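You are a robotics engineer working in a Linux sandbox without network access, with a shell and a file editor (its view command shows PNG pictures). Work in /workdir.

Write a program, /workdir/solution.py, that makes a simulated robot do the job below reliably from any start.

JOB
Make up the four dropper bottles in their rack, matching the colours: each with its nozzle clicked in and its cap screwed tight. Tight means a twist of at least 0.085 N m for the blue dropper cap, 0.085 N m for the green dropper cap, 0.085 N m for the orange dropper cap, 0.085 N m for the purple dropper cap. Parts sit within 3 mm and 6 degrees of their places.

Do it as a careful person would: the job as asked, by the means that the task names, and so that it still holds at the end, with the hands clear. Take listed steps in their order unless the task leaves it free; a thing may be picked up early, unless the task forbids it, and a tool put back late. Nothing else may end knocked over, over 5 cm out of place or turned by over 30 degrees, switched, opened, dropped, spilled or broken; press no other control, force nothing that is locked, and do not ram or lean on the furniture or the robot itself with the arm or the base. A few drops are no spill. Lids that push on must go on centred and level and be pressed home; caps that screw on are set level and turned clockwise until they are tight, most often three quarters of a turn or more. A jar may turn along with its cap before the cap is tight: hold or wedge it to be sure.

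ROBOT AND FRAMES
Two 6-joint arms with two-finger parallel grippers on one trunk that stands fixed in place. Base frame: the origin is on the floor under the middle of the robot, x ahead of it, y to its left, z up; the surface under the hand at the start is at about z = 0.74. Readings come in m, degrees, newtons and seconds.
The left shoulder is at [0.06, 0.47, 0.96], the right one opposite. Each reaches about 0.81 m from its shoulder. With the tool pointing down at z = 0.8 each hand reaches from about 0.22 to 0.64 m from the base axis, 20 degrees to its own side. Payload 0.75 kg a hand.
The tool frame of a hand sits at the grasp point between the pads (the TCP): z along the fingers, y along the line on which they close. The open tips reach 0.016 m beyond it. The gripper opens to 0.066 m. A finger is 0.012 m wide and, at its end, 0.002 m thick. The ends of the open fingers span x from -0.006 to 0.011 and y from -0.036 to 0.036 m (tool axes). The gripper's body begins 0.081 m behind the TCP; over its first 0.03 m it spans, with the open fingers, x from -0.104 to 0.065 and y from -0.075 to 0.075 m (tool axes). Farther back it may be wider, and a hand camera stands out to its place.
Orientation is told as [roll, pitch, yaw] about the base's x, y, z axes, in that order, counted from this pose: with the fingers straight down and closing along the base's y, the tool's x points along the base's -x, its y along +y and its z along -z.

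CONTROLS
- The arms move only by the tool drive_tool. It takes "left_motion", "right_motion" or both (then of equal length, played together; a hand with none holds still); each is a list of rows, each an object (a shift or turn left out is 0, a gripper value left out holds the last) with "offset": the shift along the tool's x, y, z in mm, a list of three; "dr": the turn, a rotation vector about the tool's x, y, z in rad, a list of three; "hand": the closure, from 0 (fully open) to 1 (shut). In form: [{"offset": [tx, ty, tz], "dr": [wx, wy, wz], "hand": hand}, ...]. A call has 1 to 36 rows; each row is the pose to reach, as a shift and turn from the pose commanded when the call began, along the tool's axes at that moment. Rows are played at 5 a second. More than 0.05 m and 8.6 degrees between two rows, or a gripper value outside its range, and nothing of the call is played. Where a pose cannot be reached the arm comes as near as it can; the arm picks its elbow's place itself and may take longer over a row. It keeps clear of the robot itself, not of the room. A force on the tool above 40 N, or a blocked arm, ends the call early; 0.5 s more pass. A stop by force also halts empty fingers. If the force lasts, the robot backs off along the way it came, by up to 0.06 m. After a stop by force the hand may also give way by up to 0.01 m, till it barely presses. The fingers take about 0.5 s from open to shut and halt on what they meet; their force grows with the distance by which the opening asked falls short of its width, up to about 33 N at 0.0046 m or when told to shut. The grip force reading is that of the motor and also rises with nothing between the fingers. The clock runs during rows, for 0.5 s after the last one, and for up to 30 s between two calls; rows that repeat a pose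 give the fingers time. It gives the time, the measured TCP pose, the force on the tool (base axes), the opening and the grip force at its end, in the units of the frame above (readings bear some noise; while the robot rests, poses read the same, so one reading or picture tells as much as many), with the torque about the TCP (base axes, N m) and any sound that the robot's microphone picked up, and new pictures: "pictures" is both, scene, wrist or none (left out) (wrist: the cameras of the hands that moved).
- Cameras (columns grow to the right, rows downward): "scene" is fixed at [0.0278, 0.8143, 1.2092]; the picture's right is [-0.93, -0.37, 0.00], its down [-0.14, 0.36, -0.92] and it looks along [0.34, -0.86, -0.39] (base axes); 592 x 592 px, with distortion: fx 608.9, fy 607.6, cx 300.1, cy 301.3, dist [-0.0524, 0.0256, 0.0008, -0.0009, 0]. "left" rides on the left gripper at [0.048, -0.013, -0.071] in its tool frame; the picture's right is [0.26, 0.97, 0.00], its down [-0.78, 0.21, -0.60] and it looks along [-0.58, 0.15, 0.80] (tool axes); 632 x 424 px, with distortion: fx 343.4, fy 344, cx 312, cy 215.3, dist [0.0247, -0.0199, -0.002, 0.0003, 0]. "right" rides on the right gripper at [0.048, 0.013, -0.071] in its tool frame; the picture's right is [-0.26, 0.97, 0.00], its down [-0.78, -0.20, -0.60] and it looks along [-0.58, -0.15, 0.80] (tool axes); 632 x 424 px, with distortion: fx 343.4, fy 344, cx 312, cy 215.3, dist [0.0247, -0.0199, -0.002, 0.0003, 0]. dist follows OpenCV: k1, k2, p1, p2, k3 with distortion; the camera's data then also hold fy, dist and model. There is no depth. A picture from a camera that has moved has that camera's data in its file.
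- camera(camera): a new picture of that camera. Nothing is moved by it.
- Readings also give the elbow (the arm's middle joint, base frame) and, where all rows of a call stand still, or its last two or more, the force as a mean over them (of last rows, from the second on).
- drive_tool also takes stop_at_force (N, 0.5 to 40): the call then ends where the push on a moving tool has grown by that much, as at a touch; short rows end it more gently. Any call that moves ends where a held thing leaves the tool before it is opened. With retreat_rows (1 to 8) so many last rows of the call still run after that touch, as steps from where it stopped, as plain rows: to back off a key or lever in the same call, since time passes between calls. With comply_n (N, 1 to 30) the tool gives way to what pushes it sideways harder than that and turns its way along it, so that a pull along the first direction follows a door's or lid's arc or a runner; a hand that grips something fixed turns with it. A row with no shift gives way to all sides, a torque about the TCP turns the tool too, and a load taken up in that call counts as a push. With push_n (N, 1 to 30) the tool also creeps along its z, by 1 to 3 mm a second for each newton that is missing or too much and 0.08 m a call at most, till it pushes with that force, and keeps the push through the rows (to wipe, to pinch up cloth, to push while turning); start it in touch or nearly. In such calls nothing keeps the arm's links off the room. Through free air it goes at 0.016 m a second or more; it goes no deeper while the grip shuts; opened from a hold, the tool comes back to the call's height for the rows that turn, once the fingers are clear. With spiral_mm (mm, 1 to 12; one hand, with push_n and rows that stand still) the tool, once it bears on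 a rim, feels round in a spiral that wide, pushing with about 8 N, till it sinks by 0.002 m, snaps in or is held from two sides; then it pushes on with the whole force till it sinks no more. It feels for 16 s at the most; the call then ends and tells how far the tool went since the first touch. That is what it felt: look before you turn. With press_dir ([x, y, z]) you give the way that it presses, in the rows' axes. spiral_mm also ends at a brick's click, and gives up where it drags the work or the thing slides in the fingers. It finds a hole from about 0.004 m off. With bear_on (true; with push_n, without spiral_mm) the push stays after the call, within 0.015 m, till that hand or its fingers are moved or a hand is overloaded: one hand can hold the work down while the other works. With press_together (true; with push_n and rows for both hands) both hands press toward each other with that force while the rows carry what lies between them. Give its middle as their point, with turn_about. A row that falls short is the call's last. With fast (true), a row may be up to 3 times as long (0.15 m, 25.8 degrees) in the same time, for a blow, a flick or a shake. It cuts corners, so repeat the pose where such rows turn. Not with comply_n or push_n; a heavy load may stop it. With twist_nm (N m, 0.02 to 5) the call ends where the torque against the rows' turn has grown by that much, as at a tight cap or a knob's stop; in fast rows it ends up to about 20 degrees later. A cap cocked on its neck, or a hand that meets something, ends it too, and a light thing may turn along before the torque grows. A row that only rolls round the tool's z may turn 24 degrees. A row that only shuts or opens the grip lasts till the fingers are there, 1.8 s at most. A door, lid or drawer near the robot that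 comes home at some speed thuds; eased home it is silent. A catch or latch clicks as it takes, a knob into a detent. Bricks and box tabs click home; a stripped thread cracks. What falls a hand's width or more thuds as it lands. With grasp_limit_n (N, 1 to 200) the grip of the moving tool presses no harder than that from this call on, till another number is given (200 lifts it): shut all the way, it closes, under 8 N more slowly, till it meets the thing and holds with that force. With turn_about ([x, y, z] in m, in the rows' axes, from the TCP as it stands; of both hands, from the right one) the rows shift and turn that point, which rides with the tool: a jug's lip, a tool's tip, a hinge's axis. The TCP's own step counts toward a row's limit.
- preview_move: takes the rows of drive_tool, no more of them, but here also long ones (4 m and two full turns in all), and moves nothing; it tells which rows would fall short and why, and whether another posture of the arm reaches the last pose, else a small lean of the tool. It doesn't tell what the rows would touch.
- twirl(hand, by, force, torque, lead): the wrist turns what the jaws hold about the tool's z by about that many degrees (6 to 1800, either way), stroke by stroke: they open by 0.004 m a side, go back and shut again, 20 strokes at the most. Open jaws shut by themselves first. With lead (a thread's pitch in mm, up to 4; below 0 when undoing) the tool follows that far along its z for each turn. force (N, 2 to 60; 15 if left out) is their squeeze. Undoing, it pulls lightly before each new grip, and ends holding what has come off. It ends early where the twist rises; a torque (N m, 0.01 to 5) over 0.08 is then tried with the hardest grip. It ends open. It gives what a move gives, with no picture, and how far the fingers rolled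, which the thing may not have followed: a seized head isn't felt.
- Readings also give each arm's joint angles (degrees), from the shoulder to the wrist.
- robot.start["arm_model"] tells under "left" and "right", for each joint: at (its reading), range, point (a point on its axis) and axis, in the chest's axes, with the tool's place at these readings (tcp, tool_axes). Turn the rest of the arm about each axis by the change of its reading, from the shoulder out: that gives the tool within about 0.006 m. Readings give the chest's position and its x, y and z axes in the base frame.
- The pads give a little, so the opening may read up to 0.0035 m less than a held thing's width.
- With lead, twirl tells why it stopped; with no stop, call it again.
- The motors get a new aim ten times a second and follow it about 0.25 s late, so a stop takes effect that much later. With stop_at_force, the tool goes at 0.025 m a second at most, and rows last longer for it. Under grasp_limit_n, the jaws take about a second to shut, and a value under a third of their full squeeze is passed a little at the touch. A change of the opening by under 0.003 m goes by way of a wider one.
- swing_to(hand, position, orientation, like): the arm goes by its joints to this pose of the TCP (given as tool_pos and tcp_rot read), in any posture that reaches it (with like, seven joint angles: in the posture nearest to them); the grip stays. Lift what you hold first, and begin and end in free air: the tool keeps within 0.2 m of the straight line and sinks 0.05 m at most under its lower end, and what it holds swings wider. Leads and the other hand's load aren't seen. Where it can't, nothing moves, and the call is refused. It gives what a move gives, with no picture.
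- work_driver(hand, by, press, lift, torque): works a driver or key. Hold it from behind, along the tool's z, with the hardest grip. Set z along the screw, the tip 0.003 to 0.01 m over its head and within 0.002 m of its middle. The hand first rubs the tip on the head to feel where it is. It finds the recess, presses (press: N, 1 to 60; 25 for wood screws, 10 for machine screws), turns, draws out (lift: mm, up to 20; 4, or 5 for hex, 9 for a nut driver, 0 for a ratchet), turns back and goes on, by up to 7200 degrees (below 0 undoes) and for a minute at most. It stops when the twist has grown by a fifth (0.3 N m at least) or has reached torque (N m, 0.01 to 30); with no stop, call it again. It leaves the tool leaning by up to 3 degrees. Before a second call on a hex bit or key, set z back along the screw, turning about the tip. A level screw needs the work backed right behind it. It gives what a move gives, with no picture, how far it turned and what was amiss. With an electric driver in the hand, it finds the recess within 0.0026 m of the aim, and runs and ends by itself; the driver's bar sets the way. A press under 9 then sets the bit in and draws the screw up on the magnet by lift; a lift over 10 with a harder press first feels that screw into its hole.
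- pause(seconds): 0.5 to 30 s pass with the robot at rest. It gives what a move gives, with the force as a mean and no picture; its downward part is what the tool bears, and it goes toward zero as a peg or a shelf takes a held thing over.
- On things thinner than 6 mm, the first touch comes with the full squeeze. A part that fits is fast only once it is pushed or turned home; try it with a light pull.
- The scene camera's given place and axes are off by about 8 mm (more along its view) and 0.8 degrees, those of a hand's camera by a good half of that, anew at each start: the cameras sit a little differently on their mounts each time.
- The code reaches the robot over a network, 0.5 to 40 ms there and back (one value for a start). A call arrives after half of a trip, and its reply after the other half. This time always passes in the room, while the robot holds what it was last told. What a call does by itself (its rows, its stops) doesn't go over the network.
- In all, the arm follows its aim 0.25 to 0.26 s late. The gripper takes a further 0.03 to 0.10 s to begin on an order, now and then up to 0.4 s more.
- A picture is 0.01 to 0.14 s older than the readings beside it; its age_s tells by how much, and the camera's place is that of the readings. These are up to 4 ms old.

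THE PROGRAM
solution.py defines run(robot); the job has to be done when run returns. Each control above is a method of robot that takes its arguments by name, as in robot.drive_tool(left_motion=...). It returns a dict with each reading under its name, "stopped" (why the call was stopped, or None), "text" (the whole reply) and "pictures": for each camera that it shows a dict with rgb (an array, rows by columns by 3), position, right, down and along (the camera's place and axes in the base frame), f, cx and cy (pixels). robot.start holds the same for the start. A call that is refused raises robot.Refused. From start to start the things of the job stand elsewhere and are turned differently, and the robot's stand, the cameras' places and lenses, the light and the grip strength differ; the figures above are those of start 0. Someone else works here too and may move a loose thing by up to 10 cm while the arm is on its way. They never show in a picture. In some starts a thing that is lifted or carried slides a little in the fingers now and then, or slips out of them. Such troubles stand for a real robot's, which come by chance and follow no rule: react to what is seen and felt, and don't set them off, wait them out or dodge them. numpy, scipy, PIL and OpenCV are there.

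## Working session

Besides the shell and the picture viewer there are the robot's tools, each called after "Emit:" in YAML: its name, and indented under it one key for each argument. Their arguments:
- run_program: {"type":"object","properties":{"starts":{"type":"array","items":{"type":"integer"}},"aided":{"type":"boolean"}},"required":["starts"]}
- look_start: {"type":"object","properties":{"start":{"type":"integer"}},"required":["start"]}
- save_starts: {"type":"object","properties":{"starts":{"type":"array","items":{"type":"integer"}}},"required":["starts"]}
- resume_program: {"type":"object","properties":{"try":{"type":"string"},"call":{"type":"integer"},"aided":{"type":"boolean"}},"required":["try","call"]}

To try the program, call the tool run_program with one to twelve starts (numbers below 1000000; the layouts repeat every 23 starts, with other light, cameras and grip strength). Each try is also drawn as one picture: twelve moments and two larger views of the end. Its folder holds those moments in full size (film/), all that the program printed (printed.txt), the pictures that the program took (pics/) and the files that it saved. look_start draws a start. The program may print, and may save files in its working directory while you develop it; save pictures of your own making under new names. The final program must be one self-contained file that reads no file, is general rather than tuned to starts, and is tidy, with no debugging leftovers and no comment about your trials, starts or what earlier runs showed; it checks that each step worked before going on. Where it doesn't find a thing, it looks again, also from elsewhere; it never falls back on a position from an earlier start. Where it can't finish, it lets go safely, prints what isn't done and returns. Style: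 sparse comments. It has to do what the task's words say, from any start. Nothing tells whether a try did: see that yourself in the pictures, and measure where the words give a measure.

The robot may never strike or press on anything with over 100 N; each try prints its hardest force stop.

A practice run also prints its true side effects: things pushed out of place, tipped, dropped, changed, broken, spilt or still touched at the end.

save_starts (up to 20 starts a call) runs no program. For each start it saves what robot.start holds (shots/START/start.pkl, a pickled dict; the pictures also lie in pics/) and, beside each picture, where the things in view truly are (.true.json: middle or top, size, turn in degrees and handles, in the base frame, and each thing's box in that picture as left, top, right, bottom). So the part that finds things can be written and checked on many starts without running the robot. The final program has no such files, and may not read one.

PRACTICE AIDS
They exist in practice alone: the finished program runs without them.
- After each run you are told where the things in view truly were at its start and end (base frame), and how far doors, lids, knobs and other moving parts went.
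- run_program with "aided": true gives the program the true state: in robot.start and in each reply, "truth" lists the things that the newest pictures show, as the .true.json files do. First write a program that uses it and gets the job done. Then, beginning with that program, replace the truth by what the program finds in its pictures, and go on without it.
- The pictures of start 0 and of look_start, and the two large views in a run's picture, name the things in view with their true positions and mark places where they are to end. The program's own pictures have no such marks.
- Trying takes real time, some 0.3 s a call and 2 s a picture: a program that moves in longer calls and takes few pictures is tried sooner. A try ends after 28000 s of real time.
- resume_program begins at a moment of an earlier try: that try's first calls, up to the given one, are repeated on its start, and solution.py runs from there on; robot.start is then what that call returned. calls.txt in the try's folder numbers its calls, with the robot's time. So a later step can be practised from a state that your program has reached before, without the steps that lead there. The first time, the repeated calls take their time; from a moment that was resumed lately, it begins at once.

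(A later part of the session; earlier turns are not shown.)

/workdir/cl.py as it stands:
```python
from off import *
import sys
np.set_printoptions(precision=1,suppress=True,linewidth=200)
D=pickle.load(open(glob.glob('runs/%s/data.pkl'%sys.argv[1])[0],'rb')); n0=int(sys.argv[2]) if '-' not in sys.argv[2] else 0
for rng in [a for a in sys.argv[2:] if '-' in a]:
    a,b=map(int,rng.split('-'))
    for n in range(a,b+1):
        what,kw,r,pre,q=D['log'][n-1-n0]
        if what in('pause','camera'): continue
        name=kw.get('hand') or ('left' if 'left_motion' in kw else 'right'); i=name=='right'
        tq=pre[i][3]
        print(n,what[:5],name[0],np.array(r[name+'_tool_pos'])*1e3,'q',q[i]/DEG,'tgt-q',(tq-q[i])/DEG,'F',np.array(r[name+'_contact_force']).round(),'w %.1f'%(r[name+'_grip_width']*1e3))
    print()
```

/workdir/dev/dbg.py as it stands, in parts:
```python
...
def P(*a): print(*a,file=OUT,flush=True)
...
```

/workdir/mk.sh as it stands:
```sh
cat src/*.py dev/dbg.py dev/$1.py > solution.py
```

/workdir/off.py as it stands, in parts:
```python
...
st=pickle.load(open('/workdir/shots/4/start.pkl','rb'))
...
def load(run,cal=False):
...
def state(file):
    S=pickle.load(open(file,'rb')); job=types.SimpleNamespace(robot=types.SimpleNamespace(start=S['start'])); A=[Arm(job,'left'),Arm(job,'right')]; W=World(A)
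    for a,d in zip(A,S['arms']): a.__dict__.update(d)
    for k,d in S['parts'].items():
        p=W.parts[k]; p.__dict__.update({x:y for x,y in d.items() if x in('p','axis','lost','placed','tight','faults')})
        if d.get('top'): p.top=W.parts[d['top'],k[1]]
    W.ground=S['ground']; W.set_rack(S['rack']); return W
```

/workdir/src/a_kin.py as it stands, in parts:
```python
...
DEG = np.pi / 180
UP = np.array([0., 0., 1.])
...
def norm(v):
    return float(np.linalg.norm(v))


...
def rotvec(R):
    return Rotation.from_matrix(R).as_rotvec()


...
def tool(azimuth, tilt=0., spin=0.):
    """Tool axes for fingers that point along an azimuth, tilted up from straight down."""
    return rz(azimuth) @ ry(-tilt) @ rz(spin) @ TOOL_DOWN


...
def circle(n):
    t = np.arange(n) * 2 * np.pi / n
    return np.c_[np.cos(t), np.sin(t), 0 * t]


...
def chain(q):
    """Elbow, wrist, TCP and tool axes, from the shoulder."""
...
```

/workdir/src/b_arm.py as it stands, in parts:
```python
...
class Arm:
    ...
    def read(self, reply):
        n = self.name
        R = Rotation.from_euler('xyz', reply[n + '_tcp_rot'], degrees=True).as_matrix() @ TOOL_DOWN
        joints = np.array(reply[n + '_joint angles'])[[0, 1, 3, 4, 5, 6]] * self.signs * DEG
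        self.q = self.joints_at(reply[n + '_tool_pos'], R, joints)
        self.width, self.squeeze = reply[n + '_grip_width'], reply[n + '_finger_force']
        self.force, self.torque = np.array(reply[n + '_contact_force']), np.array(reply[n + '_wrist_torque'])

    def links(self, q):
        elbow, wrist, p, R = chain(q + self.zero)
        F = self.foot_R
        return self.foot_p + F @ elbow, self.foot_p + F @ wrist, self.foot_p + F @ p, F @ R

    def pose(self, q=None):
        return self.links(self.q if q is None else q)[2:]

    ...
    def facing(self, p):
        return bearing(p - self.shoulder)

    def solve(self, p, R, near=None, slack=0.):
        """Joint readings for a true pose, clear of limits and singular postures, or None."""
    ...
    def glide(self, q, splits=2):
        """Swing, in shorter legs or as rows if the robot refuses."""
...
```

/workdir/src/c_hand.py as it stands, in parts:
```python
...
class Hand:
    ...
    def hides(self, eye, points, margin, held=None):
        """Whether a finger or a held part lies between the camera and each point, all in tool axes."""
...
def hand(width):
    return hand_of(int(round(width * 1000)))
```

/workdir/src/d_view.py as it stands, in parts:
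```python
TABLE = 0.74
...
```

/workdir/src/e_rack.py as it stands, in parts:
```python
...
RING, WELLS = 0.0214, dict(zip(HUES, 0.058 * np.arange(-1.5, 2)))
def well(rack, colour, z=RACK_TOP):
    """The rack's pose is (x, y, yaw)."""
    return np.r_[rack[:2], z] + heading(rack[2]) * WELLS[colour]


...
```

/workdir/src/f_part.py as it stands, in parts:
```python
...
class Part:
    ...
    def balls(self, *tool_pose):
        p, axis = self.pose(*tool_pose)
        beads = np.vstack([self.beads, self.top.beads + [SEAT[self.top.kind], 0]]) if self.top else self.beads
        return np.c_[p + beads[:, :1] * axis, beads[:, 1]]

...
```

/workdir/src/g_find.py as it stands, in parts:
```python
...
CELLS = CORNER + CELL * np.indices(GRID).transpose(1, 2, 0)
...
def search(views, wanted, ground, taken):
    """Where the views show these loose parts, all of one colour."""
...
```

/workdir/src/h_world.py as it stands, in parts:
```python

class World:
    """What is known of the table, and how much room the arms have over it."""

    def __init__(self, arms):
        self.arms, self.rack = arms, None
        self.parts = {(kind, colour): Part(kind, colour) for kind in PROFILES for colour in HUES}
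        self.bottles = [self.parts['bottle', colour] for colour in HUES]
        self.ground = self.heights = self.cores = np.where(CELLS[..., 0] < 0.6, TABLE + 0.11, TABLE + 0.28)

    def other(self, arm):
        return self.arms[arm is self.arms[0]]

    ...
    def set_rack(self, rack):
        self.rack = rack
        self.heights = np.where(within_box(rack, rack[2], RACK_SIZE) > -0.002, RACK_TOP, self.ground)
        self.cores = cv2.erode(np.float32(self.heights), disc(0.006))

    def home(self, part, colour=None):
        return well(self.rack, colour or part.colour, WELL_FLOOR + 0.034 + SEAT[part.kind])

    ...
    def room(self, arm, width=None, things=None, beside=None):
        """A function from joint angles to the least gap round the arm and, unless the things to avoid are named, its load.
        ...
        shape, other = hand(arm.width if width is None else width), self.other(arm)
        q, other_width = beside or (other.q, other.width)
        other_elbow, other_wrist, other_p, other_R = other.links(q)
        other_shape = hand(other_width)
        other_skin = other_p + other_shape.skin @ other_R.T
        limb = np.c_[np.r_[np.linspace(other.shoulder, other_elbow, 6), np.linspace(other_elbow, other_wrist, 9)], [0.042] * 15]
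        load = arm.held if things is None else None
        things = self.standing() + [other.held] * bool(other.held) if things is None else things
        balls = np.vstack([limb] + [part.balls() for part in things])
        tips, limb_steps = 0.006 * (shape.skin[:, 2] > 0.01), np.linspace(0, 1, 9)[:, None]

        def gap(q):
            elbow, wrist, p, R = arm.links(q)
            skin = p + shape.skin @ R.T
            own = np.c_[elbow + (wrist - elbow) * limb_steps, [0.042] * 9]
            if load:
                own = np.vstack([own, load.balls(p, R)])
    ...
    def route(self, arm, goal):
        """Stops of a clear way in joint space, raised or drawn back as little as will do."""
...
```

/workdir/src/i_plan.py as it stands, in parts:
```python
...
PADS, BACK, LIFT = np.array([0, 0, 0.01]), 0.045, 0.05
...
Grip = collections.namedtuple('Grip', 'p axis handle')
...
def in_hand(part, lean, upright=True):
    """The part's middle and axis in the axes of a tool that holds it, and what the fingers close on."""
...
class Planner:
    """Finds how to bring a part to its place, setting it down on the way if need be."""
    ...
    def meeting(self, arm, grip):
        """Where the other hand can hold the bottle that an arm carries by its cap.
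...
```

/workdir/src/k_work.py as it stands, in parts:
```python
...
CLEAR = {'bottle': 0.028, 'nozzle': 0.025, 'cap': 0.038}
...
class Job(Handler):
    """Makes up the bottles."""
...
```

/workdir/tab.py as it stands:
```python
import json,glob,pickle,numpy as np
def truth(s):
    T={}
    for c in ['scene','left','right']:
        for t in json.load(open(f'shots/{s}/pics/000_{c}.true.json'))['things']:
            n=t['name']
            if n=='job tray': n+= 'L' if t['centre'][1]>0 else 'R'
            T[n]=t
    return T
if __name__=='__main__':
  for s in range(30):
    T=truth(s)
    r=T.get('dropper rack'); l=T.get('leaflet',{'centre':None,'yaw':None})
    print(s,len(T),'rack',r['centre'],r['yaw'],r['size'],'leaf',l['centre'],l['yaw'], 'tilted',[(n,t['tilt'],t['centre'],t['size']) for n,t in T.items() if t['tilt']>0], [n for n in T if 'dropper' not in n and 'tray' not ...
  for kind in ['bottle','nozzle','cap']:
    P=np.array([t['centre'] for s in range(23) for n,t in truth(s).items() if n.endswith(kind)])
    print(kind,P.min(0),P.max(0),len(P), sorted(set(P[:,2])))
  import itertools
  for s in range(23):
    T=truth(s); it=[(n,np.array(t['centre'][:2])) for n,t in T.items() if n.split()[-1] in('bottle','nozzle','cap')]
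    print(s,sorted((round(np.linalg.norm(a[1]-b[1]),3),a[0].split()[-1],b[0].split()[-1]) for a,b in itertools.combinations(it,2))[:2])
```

View /workdir/v/m.png

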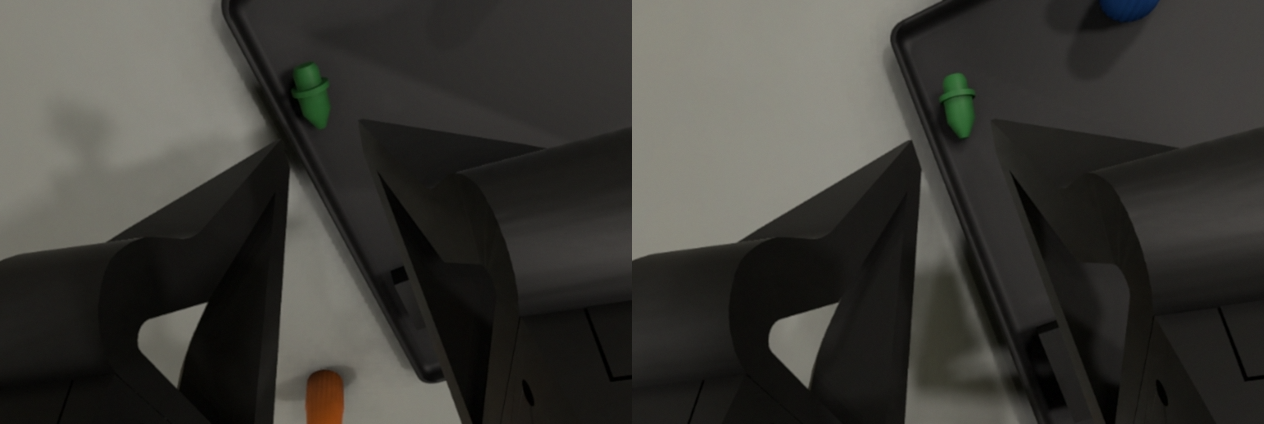

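View /workdir/v/h.png

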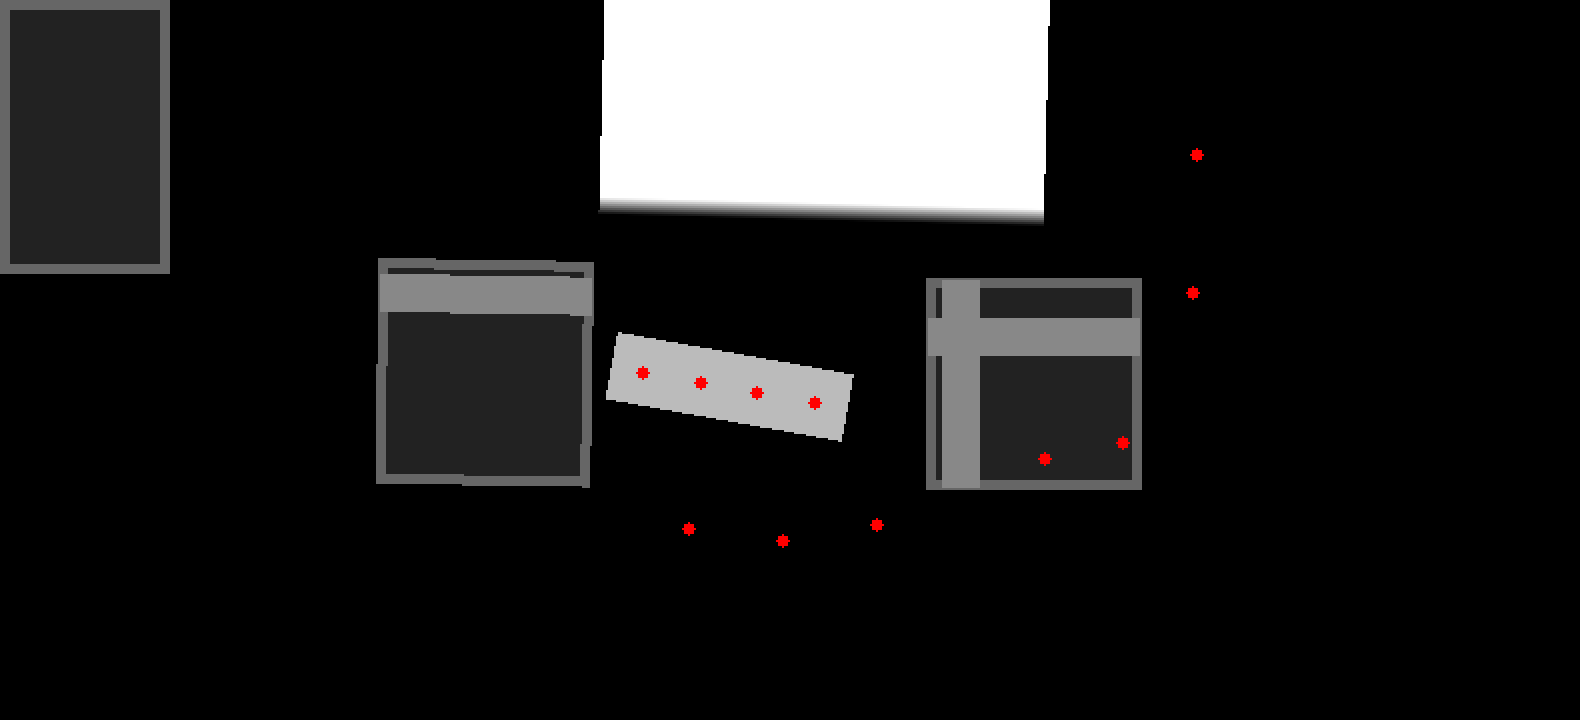

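```bash
cd /workdir && sed -n 933,946p runs/033_start0/calls.txt | cut -c1-420; ls runs/033_start0; python - <<'E'
import pickle
D=pickle.load(open('/workdir/runs/033_start0/data.pkl','rb'))
print(D['start']['text'][:1500] if 'text' in D['start'] else D['start'].keys())
E
```

```text
933 1048.8 s swing_to
934 1050.4 s swing_to
935 1052.0 s swing_to
936 1053.2 s swing_to
937 1054.2 s swing_to
938 1055.0 s swing_to
939 1055.7 s drive_tool
940 1057.3 s swing_to
941 1058.8 s swing_to
942 1060.4 s swing_to
943 1061.9 s swing_to
944 1062.9 s drive_tool
945 1064.6 s drive_tool
946 1065.7 s pause
calls.txt
data.pkl
film
film.png
ims.pkl
n1049.pkl
n1109.pkl
n114.pkl
n145.pkl
n179.pkl
n218.pkl
n246.pkl
n281.pkl
n313.pkl
n345.pkl
n380.pkl
n408.pkl
n462.pkl
n553.pkl
n632.pkl
n722.pkl
n859.pkl
n916.pkl
n986.pkl
out.txt
pics
printed.txt
solution.py
clock: 0.0
left_tool_pos: [0.2759, 0.0851, 1.0759]
left_tcp_rot: [0.7, 0.5, -0.3]
left_contact_force: [-1.1, -0.5, 0.6]
left_wrist_torque: [0.03, 0.03, -0.01]
left_grip_width: 0.0658
left_finger_force: 0.0
left_joint angles: [60.7, 17.8, 0.0, 63.0, 0.2, 100.1, 60.4]
left_elbow: [0.1337, 0.3418, 1.2252]
right_tool_pos: [0.4295, -0.2983, 1.0123]
right_tcp_rot: [-0.3, 0.8, 0.1]
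right_contact_force: [0.0, 0.2, -0.8]
right_wrist_torque: [-0.04, 0.02, 0.01]
right_grip_width: 0.0663
right_finger_force: 0.1
right_joint angles: [24.9, 10.3, 0.0, 85.9, 0.1, 84.7, 24.7]
right_elbow: [0.1629, -0.4213, 1.2422]
chest position: [0.0, -0.0, 0.96]
chest axes: [[1.0, 0.0, 0.0], [0.0, 1.0, 0.0], [0.0, 0.0, 1.0]]
```

View /workdir/runs/033_start17/film.png

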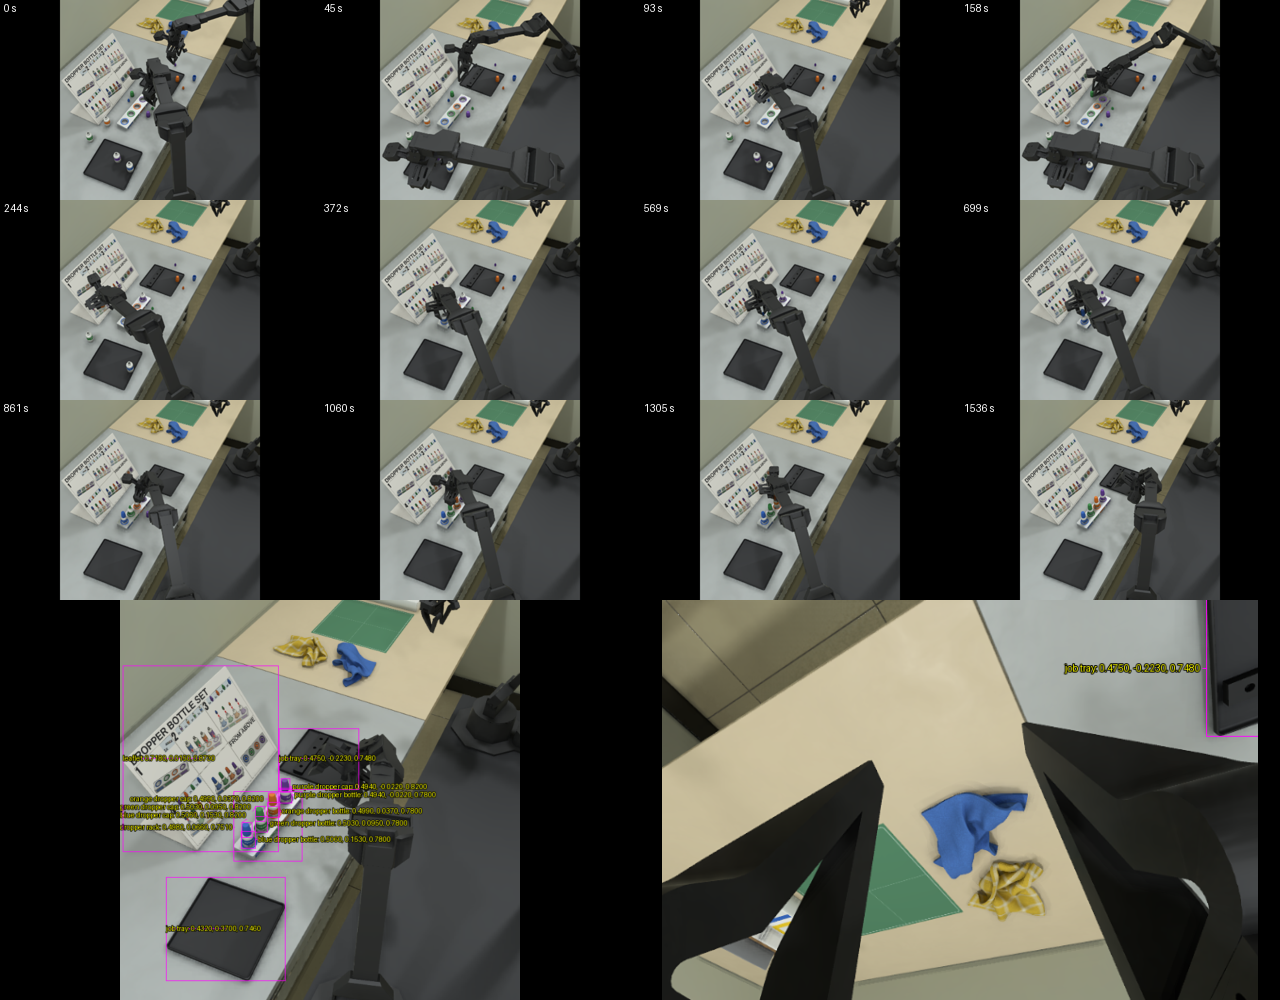

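```bash
cd /workdir && python cl.py 033_start21 1190-1197 1260-1265; python cl.py 033_start8 1033-1040; cat > t43.py <<'E'
from off import *
import sys
np.set_printoptions(precision=0,suppress=True,linewidth=200)
acc=[]
for run in sorted(glob.glob('runs/0[23]*/data.pkl')):
    D=pickle.load(open(run,'rb'))
    for n,l in enumerate(D['log']):
        what,kw,r,pre,q=l[:5]
        if what in('swing_to','drive_tool'):
            name=kw.get('hand') or ('left' if 'left_motion' in kw else 'right'); i=int(name=='right')
            acc.append((run[5:17],n+1,name,q[i]/DEG))
seen=set()
for key in (lambda a:a[3][4],lambda a:-a[3][2],lambda a:-a[3][4]):
  k=0
  for a in sorted(acc,key=key):
    t=tuple((a[3]/8).round())
    if t not in seen:
        seen.add(t); print(*a); k+=1
        if k>11: break
  print()
E
python t43.py
```

```text
1190 drive l [ 285.8  531.5 1082.6] q [ 14.9 -25.3 110.5   0.3  92.1  -0.4] tgt-q [ 0.1  0.3 -0.5 -0.3 -0.1  0.4] F [4. 0. 3.] w 48.0
1191 swing l [436.6 441.6 988.7] q [ -4.   -9.1 117.4  -0.9  47.5   0.2] tgt-q [-0.2  0.1 -0.1  0.4 -0.1 -0.1] F [1. 1. 4.] w 48.0
1192 swing l [487.1 286.9 911. ] q [-23.1   7.4 124.2  -4.    2.8   3.3] tgt-q [-0.2 -0.  -0.1  2.6  0.  -2.7] F [2. 0. 4.] w 48.0
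1193 swing l [421.8 144.  861. ] q [-42.5  23.8 131.   -1.6 -42.    0.8] tgt-q [ 0.1 -0.1 -0.  -0.6  0.1  0.3] F [ 1. -1.  5.] w 48.0
1194 swing l [358.5 100.2 848.9] q [-52.   32.  134.3  -2.5 -64.2   1.3] tgt-q [ 0.  -0.1  0.1  0.2  0.  -0.1] F [ 2. -2.  4.] w 48.0
1195 swing l [321.4  86.7 846.4] q [-56.8  36.  136.1  -2.6 -75.2   1.4] tgt-q [ 0.   0.1  0.  -0.1 -0.2 -0. ] F [ 1. -3.  4.] w 48.0
1196 swing l [320.8  86.8 843.8] q [-56.8  36.2 136.   -2.6 -74.8   1.4] tgt-q [ 0.  -0.2  0.  -0.1 -0.3  0. ] F [-2.  1. -5.] w 48.0
1197 drive l [296.5  82.8 847.3] q [-60.1  38.9 137.3  -3.4 -83.6   1.4] tgt-q [-1.4  1.2  0.5  0.4 -2.8  0.1] F [ 3. -4.  4.] w 48.0

1260 swing l [489.8 286.6 914.6] q [-23.    7.3 123.7  -3.1   2.9   2.1] tgt-q [-0.1 -0.  -0.   1.6 -0.  -1.3] F [2. 0. 4.] w 48.0
1261 swing l [423.6 143.6 863. ] q [-42.3  23.7 130.7  -1.3 -41.7   0.3] tgt-q [-0.1  0.   0.  -1.  -0.1  0.8] F [ 1. -2.  4.] w 48.0
1262 swing l [359.7 100.3 849.9] q [-51.8  31.9 134.3  -2.3 -64.1   1.2] tgt-q [-0.1 -0.   0.   0.1  0.  -0.2] F [ 2. -2.  5.] w 48.0
1263 swing l [323.   86.8 846.4] q [-56.6  36.2 135.9  -2.7 -75.3   1.5] tgt-q [-0.  -0.2  0.2  0.   0.1 -0.1] F [ 2. -2.  4.] w 48.0
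1264 swing l [322.8  86.9 846. ] q [-56.8  36.2 135.9  -2.9 -75.3   1.6] tgt-q [ 0.1 -0.  -0.   0.2 -0.  -0.1] F [-2.  2. -0.] w 48.0
1265 drive l [297.6  81.8 847.1] q [-60.   39.2 137.   -3.3 -83.7   1.4] tgt-q [-1.5  1.   0.9  0.3 -2.8  0.2] F [ 4. -3.  6.] w 48.0

1033 drive r [ 288.2 -530.4 1088.5] q [-15.  -25.4 109.5   0.2  92.3  -0.3] tgt-q [-0.   0.4  0.5 -0.2 -0.3  0.3] F [-0.  1. -2.] w 47.5
1034 swing r [ 442.1 -440.3  994.3] q [  4.5  -8.9 116.5  -0.2  47.2  -0.2] tgt-q [ 0.1  0.  -0.1  0.1 -0.  -0.2] F [ 1. -2.  4.] w 47.5
1035 swing r [ 489.7 -277.3  915.7] q [ 24.2   7.7 123.3  -1.9   2.2   1. ] tgt-q [ 0.  -0.  -0.1  1.4 -0.1 -1.5] F [1. 0. 5.] w 47.5
1036 swing r [ 414.6 -127.7  865.8] q [ 43.7  24.3 130.2  -1.1 -43.2  -0.5] tgt-q [ 0.1 -0.1  0.   0.3  0.2 -0.2] F [2. 1. 4.] w 47.5
1037 swing r [343.  -82.5 853.8] q [ 53.5  32.5 133.6  -0.8 -65.8  -0.9] tgt-q [ 0.  -0.   0.1 -0.4  0.1  0.1] F [1. 2. 4.] w 47.5
1038 swing r [301.6 -69.6 851.3] q [ 58.5  36.6 135.3  -1.  -77.   -0.8] tgt-q [ 0.   0.1  0.  -0.   0.  -0.1] F [2. 2. 5.] w 47.5
1039 swing r [302.3 -70.  850.4] q [ 58.4  36.7 135.3  -0.8 -77.   -0.8] tgt-q [ 0.  -0.1  0.  -0.2 -0.   0. ] F [-1. -1. -2.] w 47.5
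1040 drive r [284.2 -66.3 850.2] q [ 60.4  38.3 136.   -1.3 -81.4  -0.7] tgt-q [ 3.   2.5  1.1  0.1 -6.8 -0.1] F [2. 3. 4.] w 47.5

033_start8/d 991 right [ 42.  44. 128. -43. -85.   3.]
033_start8/d 943 right [ 41.  42. 129. -44. -84.   5.]
033_start21/ 1265 left [-60.  39. 137.  -3. -84.   1.]
033_start21/ 1197 left [-60.  39. 137.  -3. -84.   1.]
031_start21/ 737 right [-15. -23.  95. -41. -83.   6.]
031_start21/ 736 right [ 13.   9. 113. -40. -83.   6.]
033_start21/ 1042 left [-40.  43. 128.  39. -83.  -5.]
033_start8/d 1040 right [ 60.  38. 136.  -1. -81.  -1.]
033_start8/d 1038 right [ 58.  37. 135.  -1. -77.  -1.]
033_start17/ 1245 right [ 59.  44. 119.   4. -77.  -1.]
033_start17/ 1342 right [ 59.  44. 120.   4. -77.  -0.]
033_start8/d 990 right [ 50.  46. 117. -36. -77.   8.]

033_start21/ 682 right [-65. -51. 158.  40.  92. -13.]
024_start9/d 78 left [-43. -37. 158. -28.  21. 138.]
032_start0/d 6 right [ 29.   1. 157.  78. -29. -23.]
032_start0/d 7 right [ 30.   8. 157.  79. -29. -24.]
033_start21/ 668 right [ 96. -51. 156. -41.  89. -40.]
031_start0/d 542 right [ 26.  17. 154.  63. -31. -10.]
024_start9/d 66 left [ -69.  -36.  153.   21.   22. -128.]
032_start0/d 11 right [ 24.  20. 153.  58. -31.  -7.]
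031_start0/d 550 right [ 24.   6. 153.  83. -26. -35.]
031_start0/d 549 right [ 24.  20. 153.  58. -32.  -7.]
033_start21/ 667 right [ 85. -44. 151. -35.  86. -54.]
024_start13/ 70 left [-28. -23. 149. -31.  15. 138.]

024_start9/d 85 left [-55.  46.  34.   1. 115. 152.]
024_start9/d 72 left [ -64.   45.   36.    5.  113. -130.]
031_start8/d 36 right [ 72.  27.  48.   0. 113.  60.]
024_start13/ 26 right [ 72.  27.  48.  -0. 113.  60.]
031_start8/d 14 left [-72.  27.  48.  -0. 113. -60.]
024_start13/ 11 left [-72.  27.  48.   0. 113. -60.]
033_start21/ 314 right [ 32.  55.  49.  -8. 112. -11.]
033_start21/ 315 right [ 32.  61.  49.  -8. 111. -11.]
024_start13/ 64 left [-45.  43.  36.  11. 111.  97.]
031_start21/ 33 right [ 55.  -3.  87.  -0. 108.  25.]
033_start21/ 11 left [-55.  -3.  87.   0. 108. -25.]
033_start8/d 30 right [ 25. -18. 102.   0. 108.  10.]
```

```bash
cd /workdir && python - <<'E'
from off import *
m=st['arm_model']['right']; print(m['range'])
E
cat > dev/p1.py <<'E'
def run(robot):
    J=Job(robot); L,R=J.arms
    for a in (L,R): a.glide(a.rest)
    def prev(a,qs):
        _,_,p0,R0=chain(a.aim)
        rows=[{'offset':(R0.T@(p-p0)*1000).tolist(),'dr':rotvec(R0.T@M).tolist()} for _,_,p,M in map(chain,qs)]
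        try: return robot.preview_move(**{a.name+'_motion':rows})['text']
        except robot.Refused as e: return 'REF '+str(e)
    R.glide(np.array([45,24,124,0,-40,0])*DEG)
    for g in ([85,41,128.5,43.6,-83.5,-3],[63.4,40.8,137.1,-1.2,-88.2,-.8],[45,44,124,0,-99,0],[45,30,150,0,-80,0],[90,44,119,0,-70,0],[100,24,124,0,-40,0]):
        qs=np.linspace(R.aim,np.array(g)*DEG,21)[1:]
        P(g,prev(R,qs)[:900]); P([ (k+1,(R.links(q)[1]*1e3).round()) for k,q in enumerate(qs) if k>11 and k%2])
E
sh mk.sh p1
```

```text
[[-175.0, 175.0], [-104.0, 70.0], [0.0, 0.0], [2.0, 178.0], [-175.0, 175.0], [-105.0, 126.0], [-175.0, 175.0]]
```

Emit:
run_program:
  starts: [0]
  aided: true

```text
start 0: the program ran to its end; ended at 7 s after 9 calls; force stops 0; side effects: none; picture: runs/034_start0/film.png
truly, at the start (base frame, m): dropper rack middle [0.437, 0.019, 0.751], turned -90.0 degrees; blue dropper bottle middle [0.449, 0.397, 0.778], turned -154.0 degrees; green dropper bottle middle [0.281, 0.125, 0.774], turned 116.0 degrees; orange dropper bottle middle [0.408, 0.351, 0.778], turned -125.0 degrees; purple dropper bottle middle [0.513, 0.022, 0.774], turned -50.0 degrees; blue dropper nozzle middle [0.501, 0.07, 0.752], turned -162.0 degrees; blue dropper cap middle [0.352, -0.438, 0.758], turned -111.0 degrees; green dropper nozzle middle [0.313, -0.037, 0.752], turned -161.0 degrees; green dropper cap middle [0.551, -0.207, 0.758], turned -13.0 degrees; orange dropper nozzle middle [0.299, -0.139, 0.752], turned 22.0 degrees; orange dropper cap middle [0.316, 0.023, 0.758], turned -99.0 degrees; purple dropper nozzle middle [0.508, -0.071, 0.752], turned 35.0 degrees; purple dropper cap middle [0.551, -0.073, 0.758], turned -86.0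 degrees; job tray middle [0.409, -0.291, 0.748], turned -88.0 degrees; leaflet middle [0.687, 0.007, 0.873], turned -88.0 degrees; job tray middle [0.422, 0.329, 0.746], turned -111.0 degrees
truly, at the end (base frame, m): dropper rack middle [0.437, 0.019, 0.751], turned -90.0 degrees; blue dropper bottle middle [0.449, 0.397, 0.778], turned -154.0 degrees; green dropper bottle middle [0.281, 0.125, 0.774], turned 116.0 degrees; orange dropper bottle middle [0.408, 0.351, 0.778], turned -125.0 degrees; purple dropper bottle middle [0.513, 0.022, 0.774], turned -50.0 degrees; blue dropper nozzle middle [0.501, 0.07, 0.752], turned -162.0 degrees; blue dropper cap middle [0.352, -0.438, 0.758], turned -111.0 degrees; green dropper nozzle middle [0.313, -0.037, 0.752], turned -161.0 degrees; green dropper cap middle [0.551, -0.207, 0.758], turned -13.0 degrees; orange dropper nozzle middle [0.299, -0.139, 0.752], turned 22.0 degrees; orange dropper cap middle [0.316, 0.023, 0.758], turned -99.0 degrees; purple dropper nozzle middle [0.508, -0.071, 0.752], turned 35.0 degrees; purple dropper cap middle [0.551, -0.073, 0.758], turned -86.0 degrees; job tray middle [0.409, -0.291, 0.748], turned -88.0 degrees; leaflet middle [0.687, 0.007, 0.873], turned -88.0 degrees; job tray middle [0.422, 0.329, 0.746], turned -111.0 degrees
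```

```bash
cd /workdir && cat runs/034*/out.txt | cut -c1-1100
```

```text
[85, 41, 128.5, 43.6, -83.5, -3] right hand would fall short: row 18, 19, 20 (row 18: the arm would meet the robot's body; short by 0.01 m and 1.0 degrees; no clear posture reaches the last pose from here; it does with the tool turned by [-20.0, 22.0, 2.0] degrees about the base axes)
[(14, array([ 151., -172.,  881.])), (16, array([ 129., -171.,  871.])), (18, array([ 107., -172.,  862.])), (20, array([  86., -175.,  852.]))]
[63.4, 40.8, 137.1, -1.2, -88.2, -0.8] right hand would fall short: row 18, 19, 20 (row 18: the arm would meet the robot's body; short by 0.006 m and 1.0 degrees; no clear posture reaches the last pose from here; it does with the tool turned by [-14.0, 6.0, 0.0] degrees about the base axes)
[(14, array([ 209., -232.,  874.])), (16, array([ 197., -235.,  865.])), (18, array([ 185., -240.,  856.])), (20, array([ 173., -245.,  848.]))]
[45, 44, 124, 0, -99, 0] every row is in reach
[(14, array([ 289., -241.,  875.])), (16, array([ 287., -243.,  863.])), (18, array([ 285., -245.,  852.])), (20, array([ 282., -248.,  841.]))]
[45, 30, 150, 0, -80, 0] every row is in reach
[(14, array([ 233., -297.,  901.])), (16, array([ 223., -307.,  896.])), (18, array([ 213., -317.,  893.])), (20, array([ 203., -327.,  890.]))]
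[90, 44, 119, 0, -70, 0] right hand would fall short: row 12, 13, 14, 15, 16, 17, 18, 19, 20 (row 12: the arm would meet the robot's body; short by 0.005 m and 1.0 degrees; no clear posture reaches the last pose from here)
[(14, array([ 140., -138.,  881.])), (16, array([ 113., -133.,  870.])), (18, array([  87., -131.,  859.])), (20, array([  60., -131.,  848.]))]
[100, 24, 124, 0, -40, 0] every row is in reach
[(14, array([  98., -137.,  956.])), (16, array([  66., -135.,  956.])), (18, array([  34., -136.,  956.])), (20, array([   2., -140.,  955.]))]
```

```bash
cd /workdir && cat > dev/p1.py <<'E'
import re
def run(robot):
    J=Job(robot); L,R=J.arms
    for a in (L,R): a.glide(a.rest)
    def prev(a,poses):
        _,_,p0,R0=chain(a.aim)
        rows=[{'offset':(R0.T@(p-a.shoulder-p0)*1000).tolist(),'dr':rotvec(R0.T@M).tolist()} for p,M in poses]
        try: return robot.preview_move(**{a.name+'_motion':rows})['text']
        except robot.Refused as e: return 'REF '+str(e)
    R.glide(R.solve(np.array([.25,-.15,.98]),tool(1.0)))
    zs=np.arange(.96,.61,-.01)
    for y in (0,-.1,-.2,-.3):
        out=[]
        for x in (.05,.1,.14,.18,.21,.24,.27):
            t=prev(R,[(np.array([x,y,z]),tool(R.facing(np.array([x,y,z])))) for z in zs])
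            m=re.search(r'\(row (\d+): (.{0,34})',t)
            out.append('%.2f:%s'%(x,'%.2f%s'%(zs[int(m[1])-1],'' if 'meet' in m[2] else '('+m[2][:14]+')') if m else t[:12]))
        P(y,*out)
E
sh mk.sh p1
```

```text
(no output)
```

Emit:
run_program:
  starts: [0]
  aided: true

```text
start 0: the program ran to its end; ended at 7 s after 31 calls; force stops 0; side effects: none; picture: runs/035_start0/film.png
truly, at the start (base frame, m): dropper rack middle [0.437, 0.019, 0.751], turned -90.0 degrees; blue dropper bottle middle [0.449, 0.397, 0.778], turned -154.0 degrees; green dropper bottle middle [0.281, 0.125, 0.774], turned 116.0 degrees; orange dropper bottle middle [0.408, 0.351, 0.778], turned -125.0 degrees; purple dropper bottle middle [0.513, 0.022, 0.774], turned -50.0 degrees; blue dropper nozzle middle [0.501, 0.07, 0.752], turned -162.0 degrees; blue dropper cap middle [0.352, -0.438, 0.758], turned -111.0 degrees; green dropper nozzle middle [0.313, -0.037, 0.752], turned -161.0 degrees; green dropper cap middle [0.551, -0.207, 0.758], turned -13.0 degrees; orange dropper nozzle middle [0.299, -0.139, 0.752], turned 22.0 degrees; orange dropper cap middle [0.316, 0.023, 0.758], turned -99.0 degrees; purple dropper nozzle middle [0.508, -0.071, 0.752], turned 35.0 degrees; purple dropper cap middle [0.551, -0.073, 0.758], turned -86.0 degrees; job tray middle [0.409, -0.291, 0.748], turned -88.0 degrees; leaflet middle [0.687, 0.007, 0.873], turned -88.0 degrees; job tray middle [0.422, 0.329, 0.746], turned -111.0 degrees
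truly, at the end (base frame, m): dropper rack middle [0.437, 0.019, 0.751], turned -90.0 degrees; blue dropper bottle middle [0.449, 0.397, 0.778], turned -154.0 degrees; green dropper bottle middle [0.281, 0.125, 0.774], turned 116.0 degrees; orange dropper bottle middle [0.408, 0.351, 0.778], turned -125.0 degrees; purple dropper bottle middle [0.513, 0.022, 0.774], turned -50.0 degrees; blue dropper nozzle middle [0.501, 0.07, 0.752], turned -162.0 degrees; blue dropper cap middle [0.352, -0.438, 0.758], turned -111.0 degrees; green dropper nozzle middle [0.313, -0.037, 0.752], turned -161.0 degrees; green dropper cap middle [0.551, -0.207, 0.758], turned -13.0 degrees; orange dropper nozzle middle [0.299, -0.139, 0.752], turned 22.0 degrees; orange dropper cap middle [0.316, 0.023, 0.758], turned -99.0 degrees; purple dropper nozzle middle [0.508, -0.071, 0.752], turned 35.0 degrees; purple dropper cap middle [0.551, -0.073, 0.758], turned -86.0 degrees; job tray middle [0.409, -0.291, 0.748], turned -88.0 degrees; job tray middle [0.422, 0.329, 0.746], turned -111.0 degrees
```

```bash
cd /workdir && cat runs/035*/out.txt | cut -c1-1100
```

```text
0 0.05:0.84 0.10:0.84 0.14:0.84 0.18:0.84 0.21:0.84 0.24:0.79 0.27:every row is
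-0.1 0.05:0.84 0.10:0.84 0.14:0.85 0.18:0.85 0.21:0.85 0.24:0.79 0.27:every row is
-0.2 0.05:0.84 0.10:0.84 0.14:0.84 0.18:0.85 0.21:0.85 0.24:0.78 0.27:every row is
-0.3 0.05:0.84 0.10:0.84 0.14:0.84 0.18:0.84 0.21:0.84 0.24:0.75 0.27:every row is
```

```bash
cd /workdir && mkdir -p old/v4 && cp src/*.py old/v4/ && python - <<'E'
import re
def sub(f,a,b):
    s=open(f).read(); assert s.count(a)==1,(f,a,s.count(a)); open(f,'w').write(s.replace(a,b))
sub('src/h_world.py','''

class World:''','''

# The robot's own deck, as a height map.
DECK = np.where(CELLS[..., 0] < 0.215, 0.825, TABLE)


class World:''')
sub('src/h_world.py',"RACK_TOP, self.ground)","RACK_TOP, np.maximum(self.ground, DECK))")
sub('src/h_world.py',"balls = np.vstack([limb] + [part.balls() for part in things])","balls = np.vstack([limb, np.r_[arm.shoulder - 0.03 * UP, 0.09]] + [part.balls() for part in things])")
E
cat t24.py; cat > t45.py <<'E'
from off import *
np.set_printoptions(precision=1,suppress=True,linewidth=200)
W=state('runs/033_start0/n1049.pkl'); L,R=W.arms
b=W.parts['bottle','purple']; b.top=W.parts['cap','purple']
L.q=L.target=L.rest; L.width=.048
R.q=np.array([54.8,17.7,92.1,1.6,62.7,3.])*DEG; R.width=.021
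g=in_hand(b,6); b.p,b.axis,b.arm,R.held=g.p,g.axis,R,b
there,side,hold,tw=Planner(W,b).meeting(R,g)
print(there/DEG,hold/DEG,R.pose(there)[0],L.links(hold)[1])
R.q=there
p,M=L.pose(hold); goal=L.solve(p-BACK*M[:,2],M,hold,4*DEG)
gap=W.room(L); print([round(gap(q)*1e3) for q in np.linspace(L.q,goal,12)])
print(W.route(L,goal)/DEG)
E
python t45.py
```

```text
from off import *
from tab import truth
import time,sys
def tpose(t):
    y=t['yaw']*DEG; k=t['tilt']*DEG
    return np.array(t['centre']),np.array([np.sin(k)*np.cos(y),np.sin(k)*np.sin(y),np.cos(k)])
AX={8:-13,21:178,11:105,6:0,20:0}
def world_of(s):
    T=truth(s); W=World([L,Rr]); r=T['dropper rack']; rack=np.r_[r['centre'][:2],r['yaw']*DEG]; G=np.full(GRID,TABLE)
    for k in('job trayL','job trayR'):
        if k in T:
            i=within_box(np.array(T[k]['centre']),T[k]['yaw']*DEG,T[k]['size'][:2]); G[i>-.002]=TRAY_RIM; G[i>.008]=TRAY_FLOOR
            if k[-1]=='R': G[(i>0)&(abs((CELLS-T[k]['centre'][:2])@heading(T[k]['yaw']*DEG+np.pi/2)[:2]-.047)<.019)]=TRAY_STRIP
    l=T.get('leaflet')
    if l:
        loc=(CELLS-l['centre'][:2])@rz(l['yaw']*DEG)[:2,:2]; G=np.where(abs(loc[...,0])<.225,np.maximum(G,np.minimum(TABLE+(loc[...,1]+.103)*1.5,1.01)),G)
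    W.ground=G; W.set_rack(rack)
    for (k,c),P in W.parts.items():
        t=T.get('%s dropper %s'%(c,k))
        if t: P.p,P.axis=tpose(t)
        if t and t['tilt']==101: P.axis=rz(AX.get(s,0)*DEG)@ry(101*DEG)@UP
    return W
if __name__=='__main__':
  L.q,Rr.q=L.rest,Rr.rest
  for s in map(int,sys.argv[1:]) if sys.argv[1:] else range(23):
    W=world_of(s); out=''; t0=time.time()
    def go(P,direct=True):
        global out
        for n in range(5 if direct else 1):
            try: arm,g,q,to=Planner(W,P).plan(direct)
            except TypeError: out+='FAIL(%s %s)'%(P.name,P.p); return None,None
            out+='%s%.0f'%(arm.name[0],lean_of(g.axis)/DEG)+('!' if q[2]<50*DEG else '')
            if to is None: return arm,g
            P.p,P.axis=to
    for P in W.parts.values():
        if P.kind!='bottle' and P.p is not None and Planner(W,P).shut_in(): out+=' move %s:'%P.name; go(P,False)
    for (k,c),P in W.parts.items():
        out+=' '
        if P.p is None: out+='?'
        else: go(P)
        P.p,P.axis=W.home(P),UP
        if k!='bottle': W.bottle_for(P).take_on(P)
    out+=' |'
    for b in W.bottles:
        out+=' '; arm,g=go(b)
        try: m=Planner(W,b).meeting(arm,g); pass
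        except Fault: out+='NOMEET'
    print(s,'%.0fs'%(time.time()-t0),out,flush=True)
[49.  24.6 81.2  1.8 66.9  2.8] [-70.2  50.4  88.2 -32.6 -53.7  21.5] [ 0.4 -0.1  0.9] [0.2 0.  0.9]
[114, 173, 204, 204, 193, 158, 105, 54, 30, 14, 8, 12]Traceback (most recent call last):
  File "/workdir/t45.py", line 13, in <module>
    print(W.route(L,goal)/DEG)
          ~~~~~~~^^^^^^^^
  File "<string>", line 1025, in route
off.Fault: no clear way for the left arm
```

```bash
cd /workdir && cat > t46.py <<'E'
from off import *
np.set_printoptions(precision=1,suppress=True,linewidth=200)
for f,col,side,loc,lean in (('runs/033_start0/n722.pkl','orange',1,(8.9,0,44.1),17),('runs/033_start0/n722.pkl','orange',1,(13.3,0,43.5),19),('runs/033_start0/n722.pkl','orange',1,(0,0,46.5),0),('runs/033_start0/n722.pkl','orange',1,(20,0,39.5),35)):
    W=state(f); arm=W.arms[side]; o=W.other(arm); o.q=o.rest; arm.width=.021
    b=W.parts['bottle',col]; b.top=W.parts['cap',col]; b.p,b.axis,b.arm,arm.held,b.placed=np.array(loc)/1e3,in_hand(b,lean).axis,arm,b,False
    part=b; pose=W.home(b),UP; mark=well(W.rack,col)+RING*circle(24)
    stance=Planner(W,b).stance(arm,Grip(b.p,b.axis,'cap'),pose)
    if not stance: print('none'); continue
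    (p,R),gap=arm.pose(stance[1]),W.room(arm); res=[]
    for up,back,aside in itertools.product((0,.01,.025,.04,.06,.08),(-.03,0,.012,.025,.04,.055,.08),(0,-.02,.02,-.04,.04)):
        at=p+(CLEAR[part.kind]+up)*UP-back*np.cross(UP,R[:,1])+aside*R[:,1]
        q,local=arm.solve(at,R,stance[1],2*DEG),(mark-at)@R
        if q is not None and gap(q)>0.006:
            sight=(local-arm.cam_p)@arm.cam_R
            seen=~hand(arm.width).hides(arm.cam_p,local,0.002,part)&(abs(sight[:,:2])<sight[:,2:]*[0.8,0.55]).all(1)
            res.append((round(seen.mean()-4*norm(at-p),2),round(seen.mean(),2),up,back,aside))
    print(lean,np.cross(UP,R[:,1]),R[:,2]); print(*sorted(res)[::-1][:4]); print(*sorted(res,key=lambda r:-r[1]-r[0]*.1)[:4])
E
python t46.py | sed 's/np.float64//g'
```

```text
17 [-0.4 -0.9  0. ] [ 0.1  0.3 -1. ]
((0.44), (0.67), 0, -0.03, 0.04) ((0.43), (0.62), 0, 0, 0.04) ((0.37), (0.62), 0.01, -0.03, 0.04) ((0.33), (0.62), 0.025, -0.03, 0.04)
((0.44), (0.67), 0, -0.03, 0.04) ((0.43), (0.62), 0, 0, 0.04) ((0.37), (0.62), 0.01, -0.03, 0.04) ((0.33), (0.62), 0.025, -0.03, 0.04)
19 [-0.4 -0.9  0. ] [ 0.1  0.3 -0.9]
((0.44), (0.67), 0, -0.03, 0.04) ((0.37), (0.62), 0.01, -0.03, 0.04) ((0.33), (0.62), 0.025, -0.03, 0.04) ((0.3), (0.5), 0, 0, 0.04)
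((0.44), (0.67), 0, -0.03, 0.04) ((0.37), (0.62), 0.01, -0.03, 0.04) ((0.33), (0.62), 0.025, -0.03, 0.04) ((0.3), (0.5), 0, 0, 0.04)
none
35 [-1.  -0.1  0. ] [ 0.6  0.1 -0.8]
((0.27), (0.5), 0, -0.03, 0.04) ((0.17), (0.42), 0.01, -0.03, 0.04) ((0.04), (0.33), 0.025, -0.03, 0.04) ((-0.0), (0.21), 0.01, -0.03, 0.02)
((0.27), (0.5), 0, -0.03, 0.04) ((0.17), (0.42), 0.01, -0.03, 0.04) ((0.04), (0.33), 0.025, -0.03, 0.04) ((-0.0), (0.21), 0.01, -0.03, 0.02)
```

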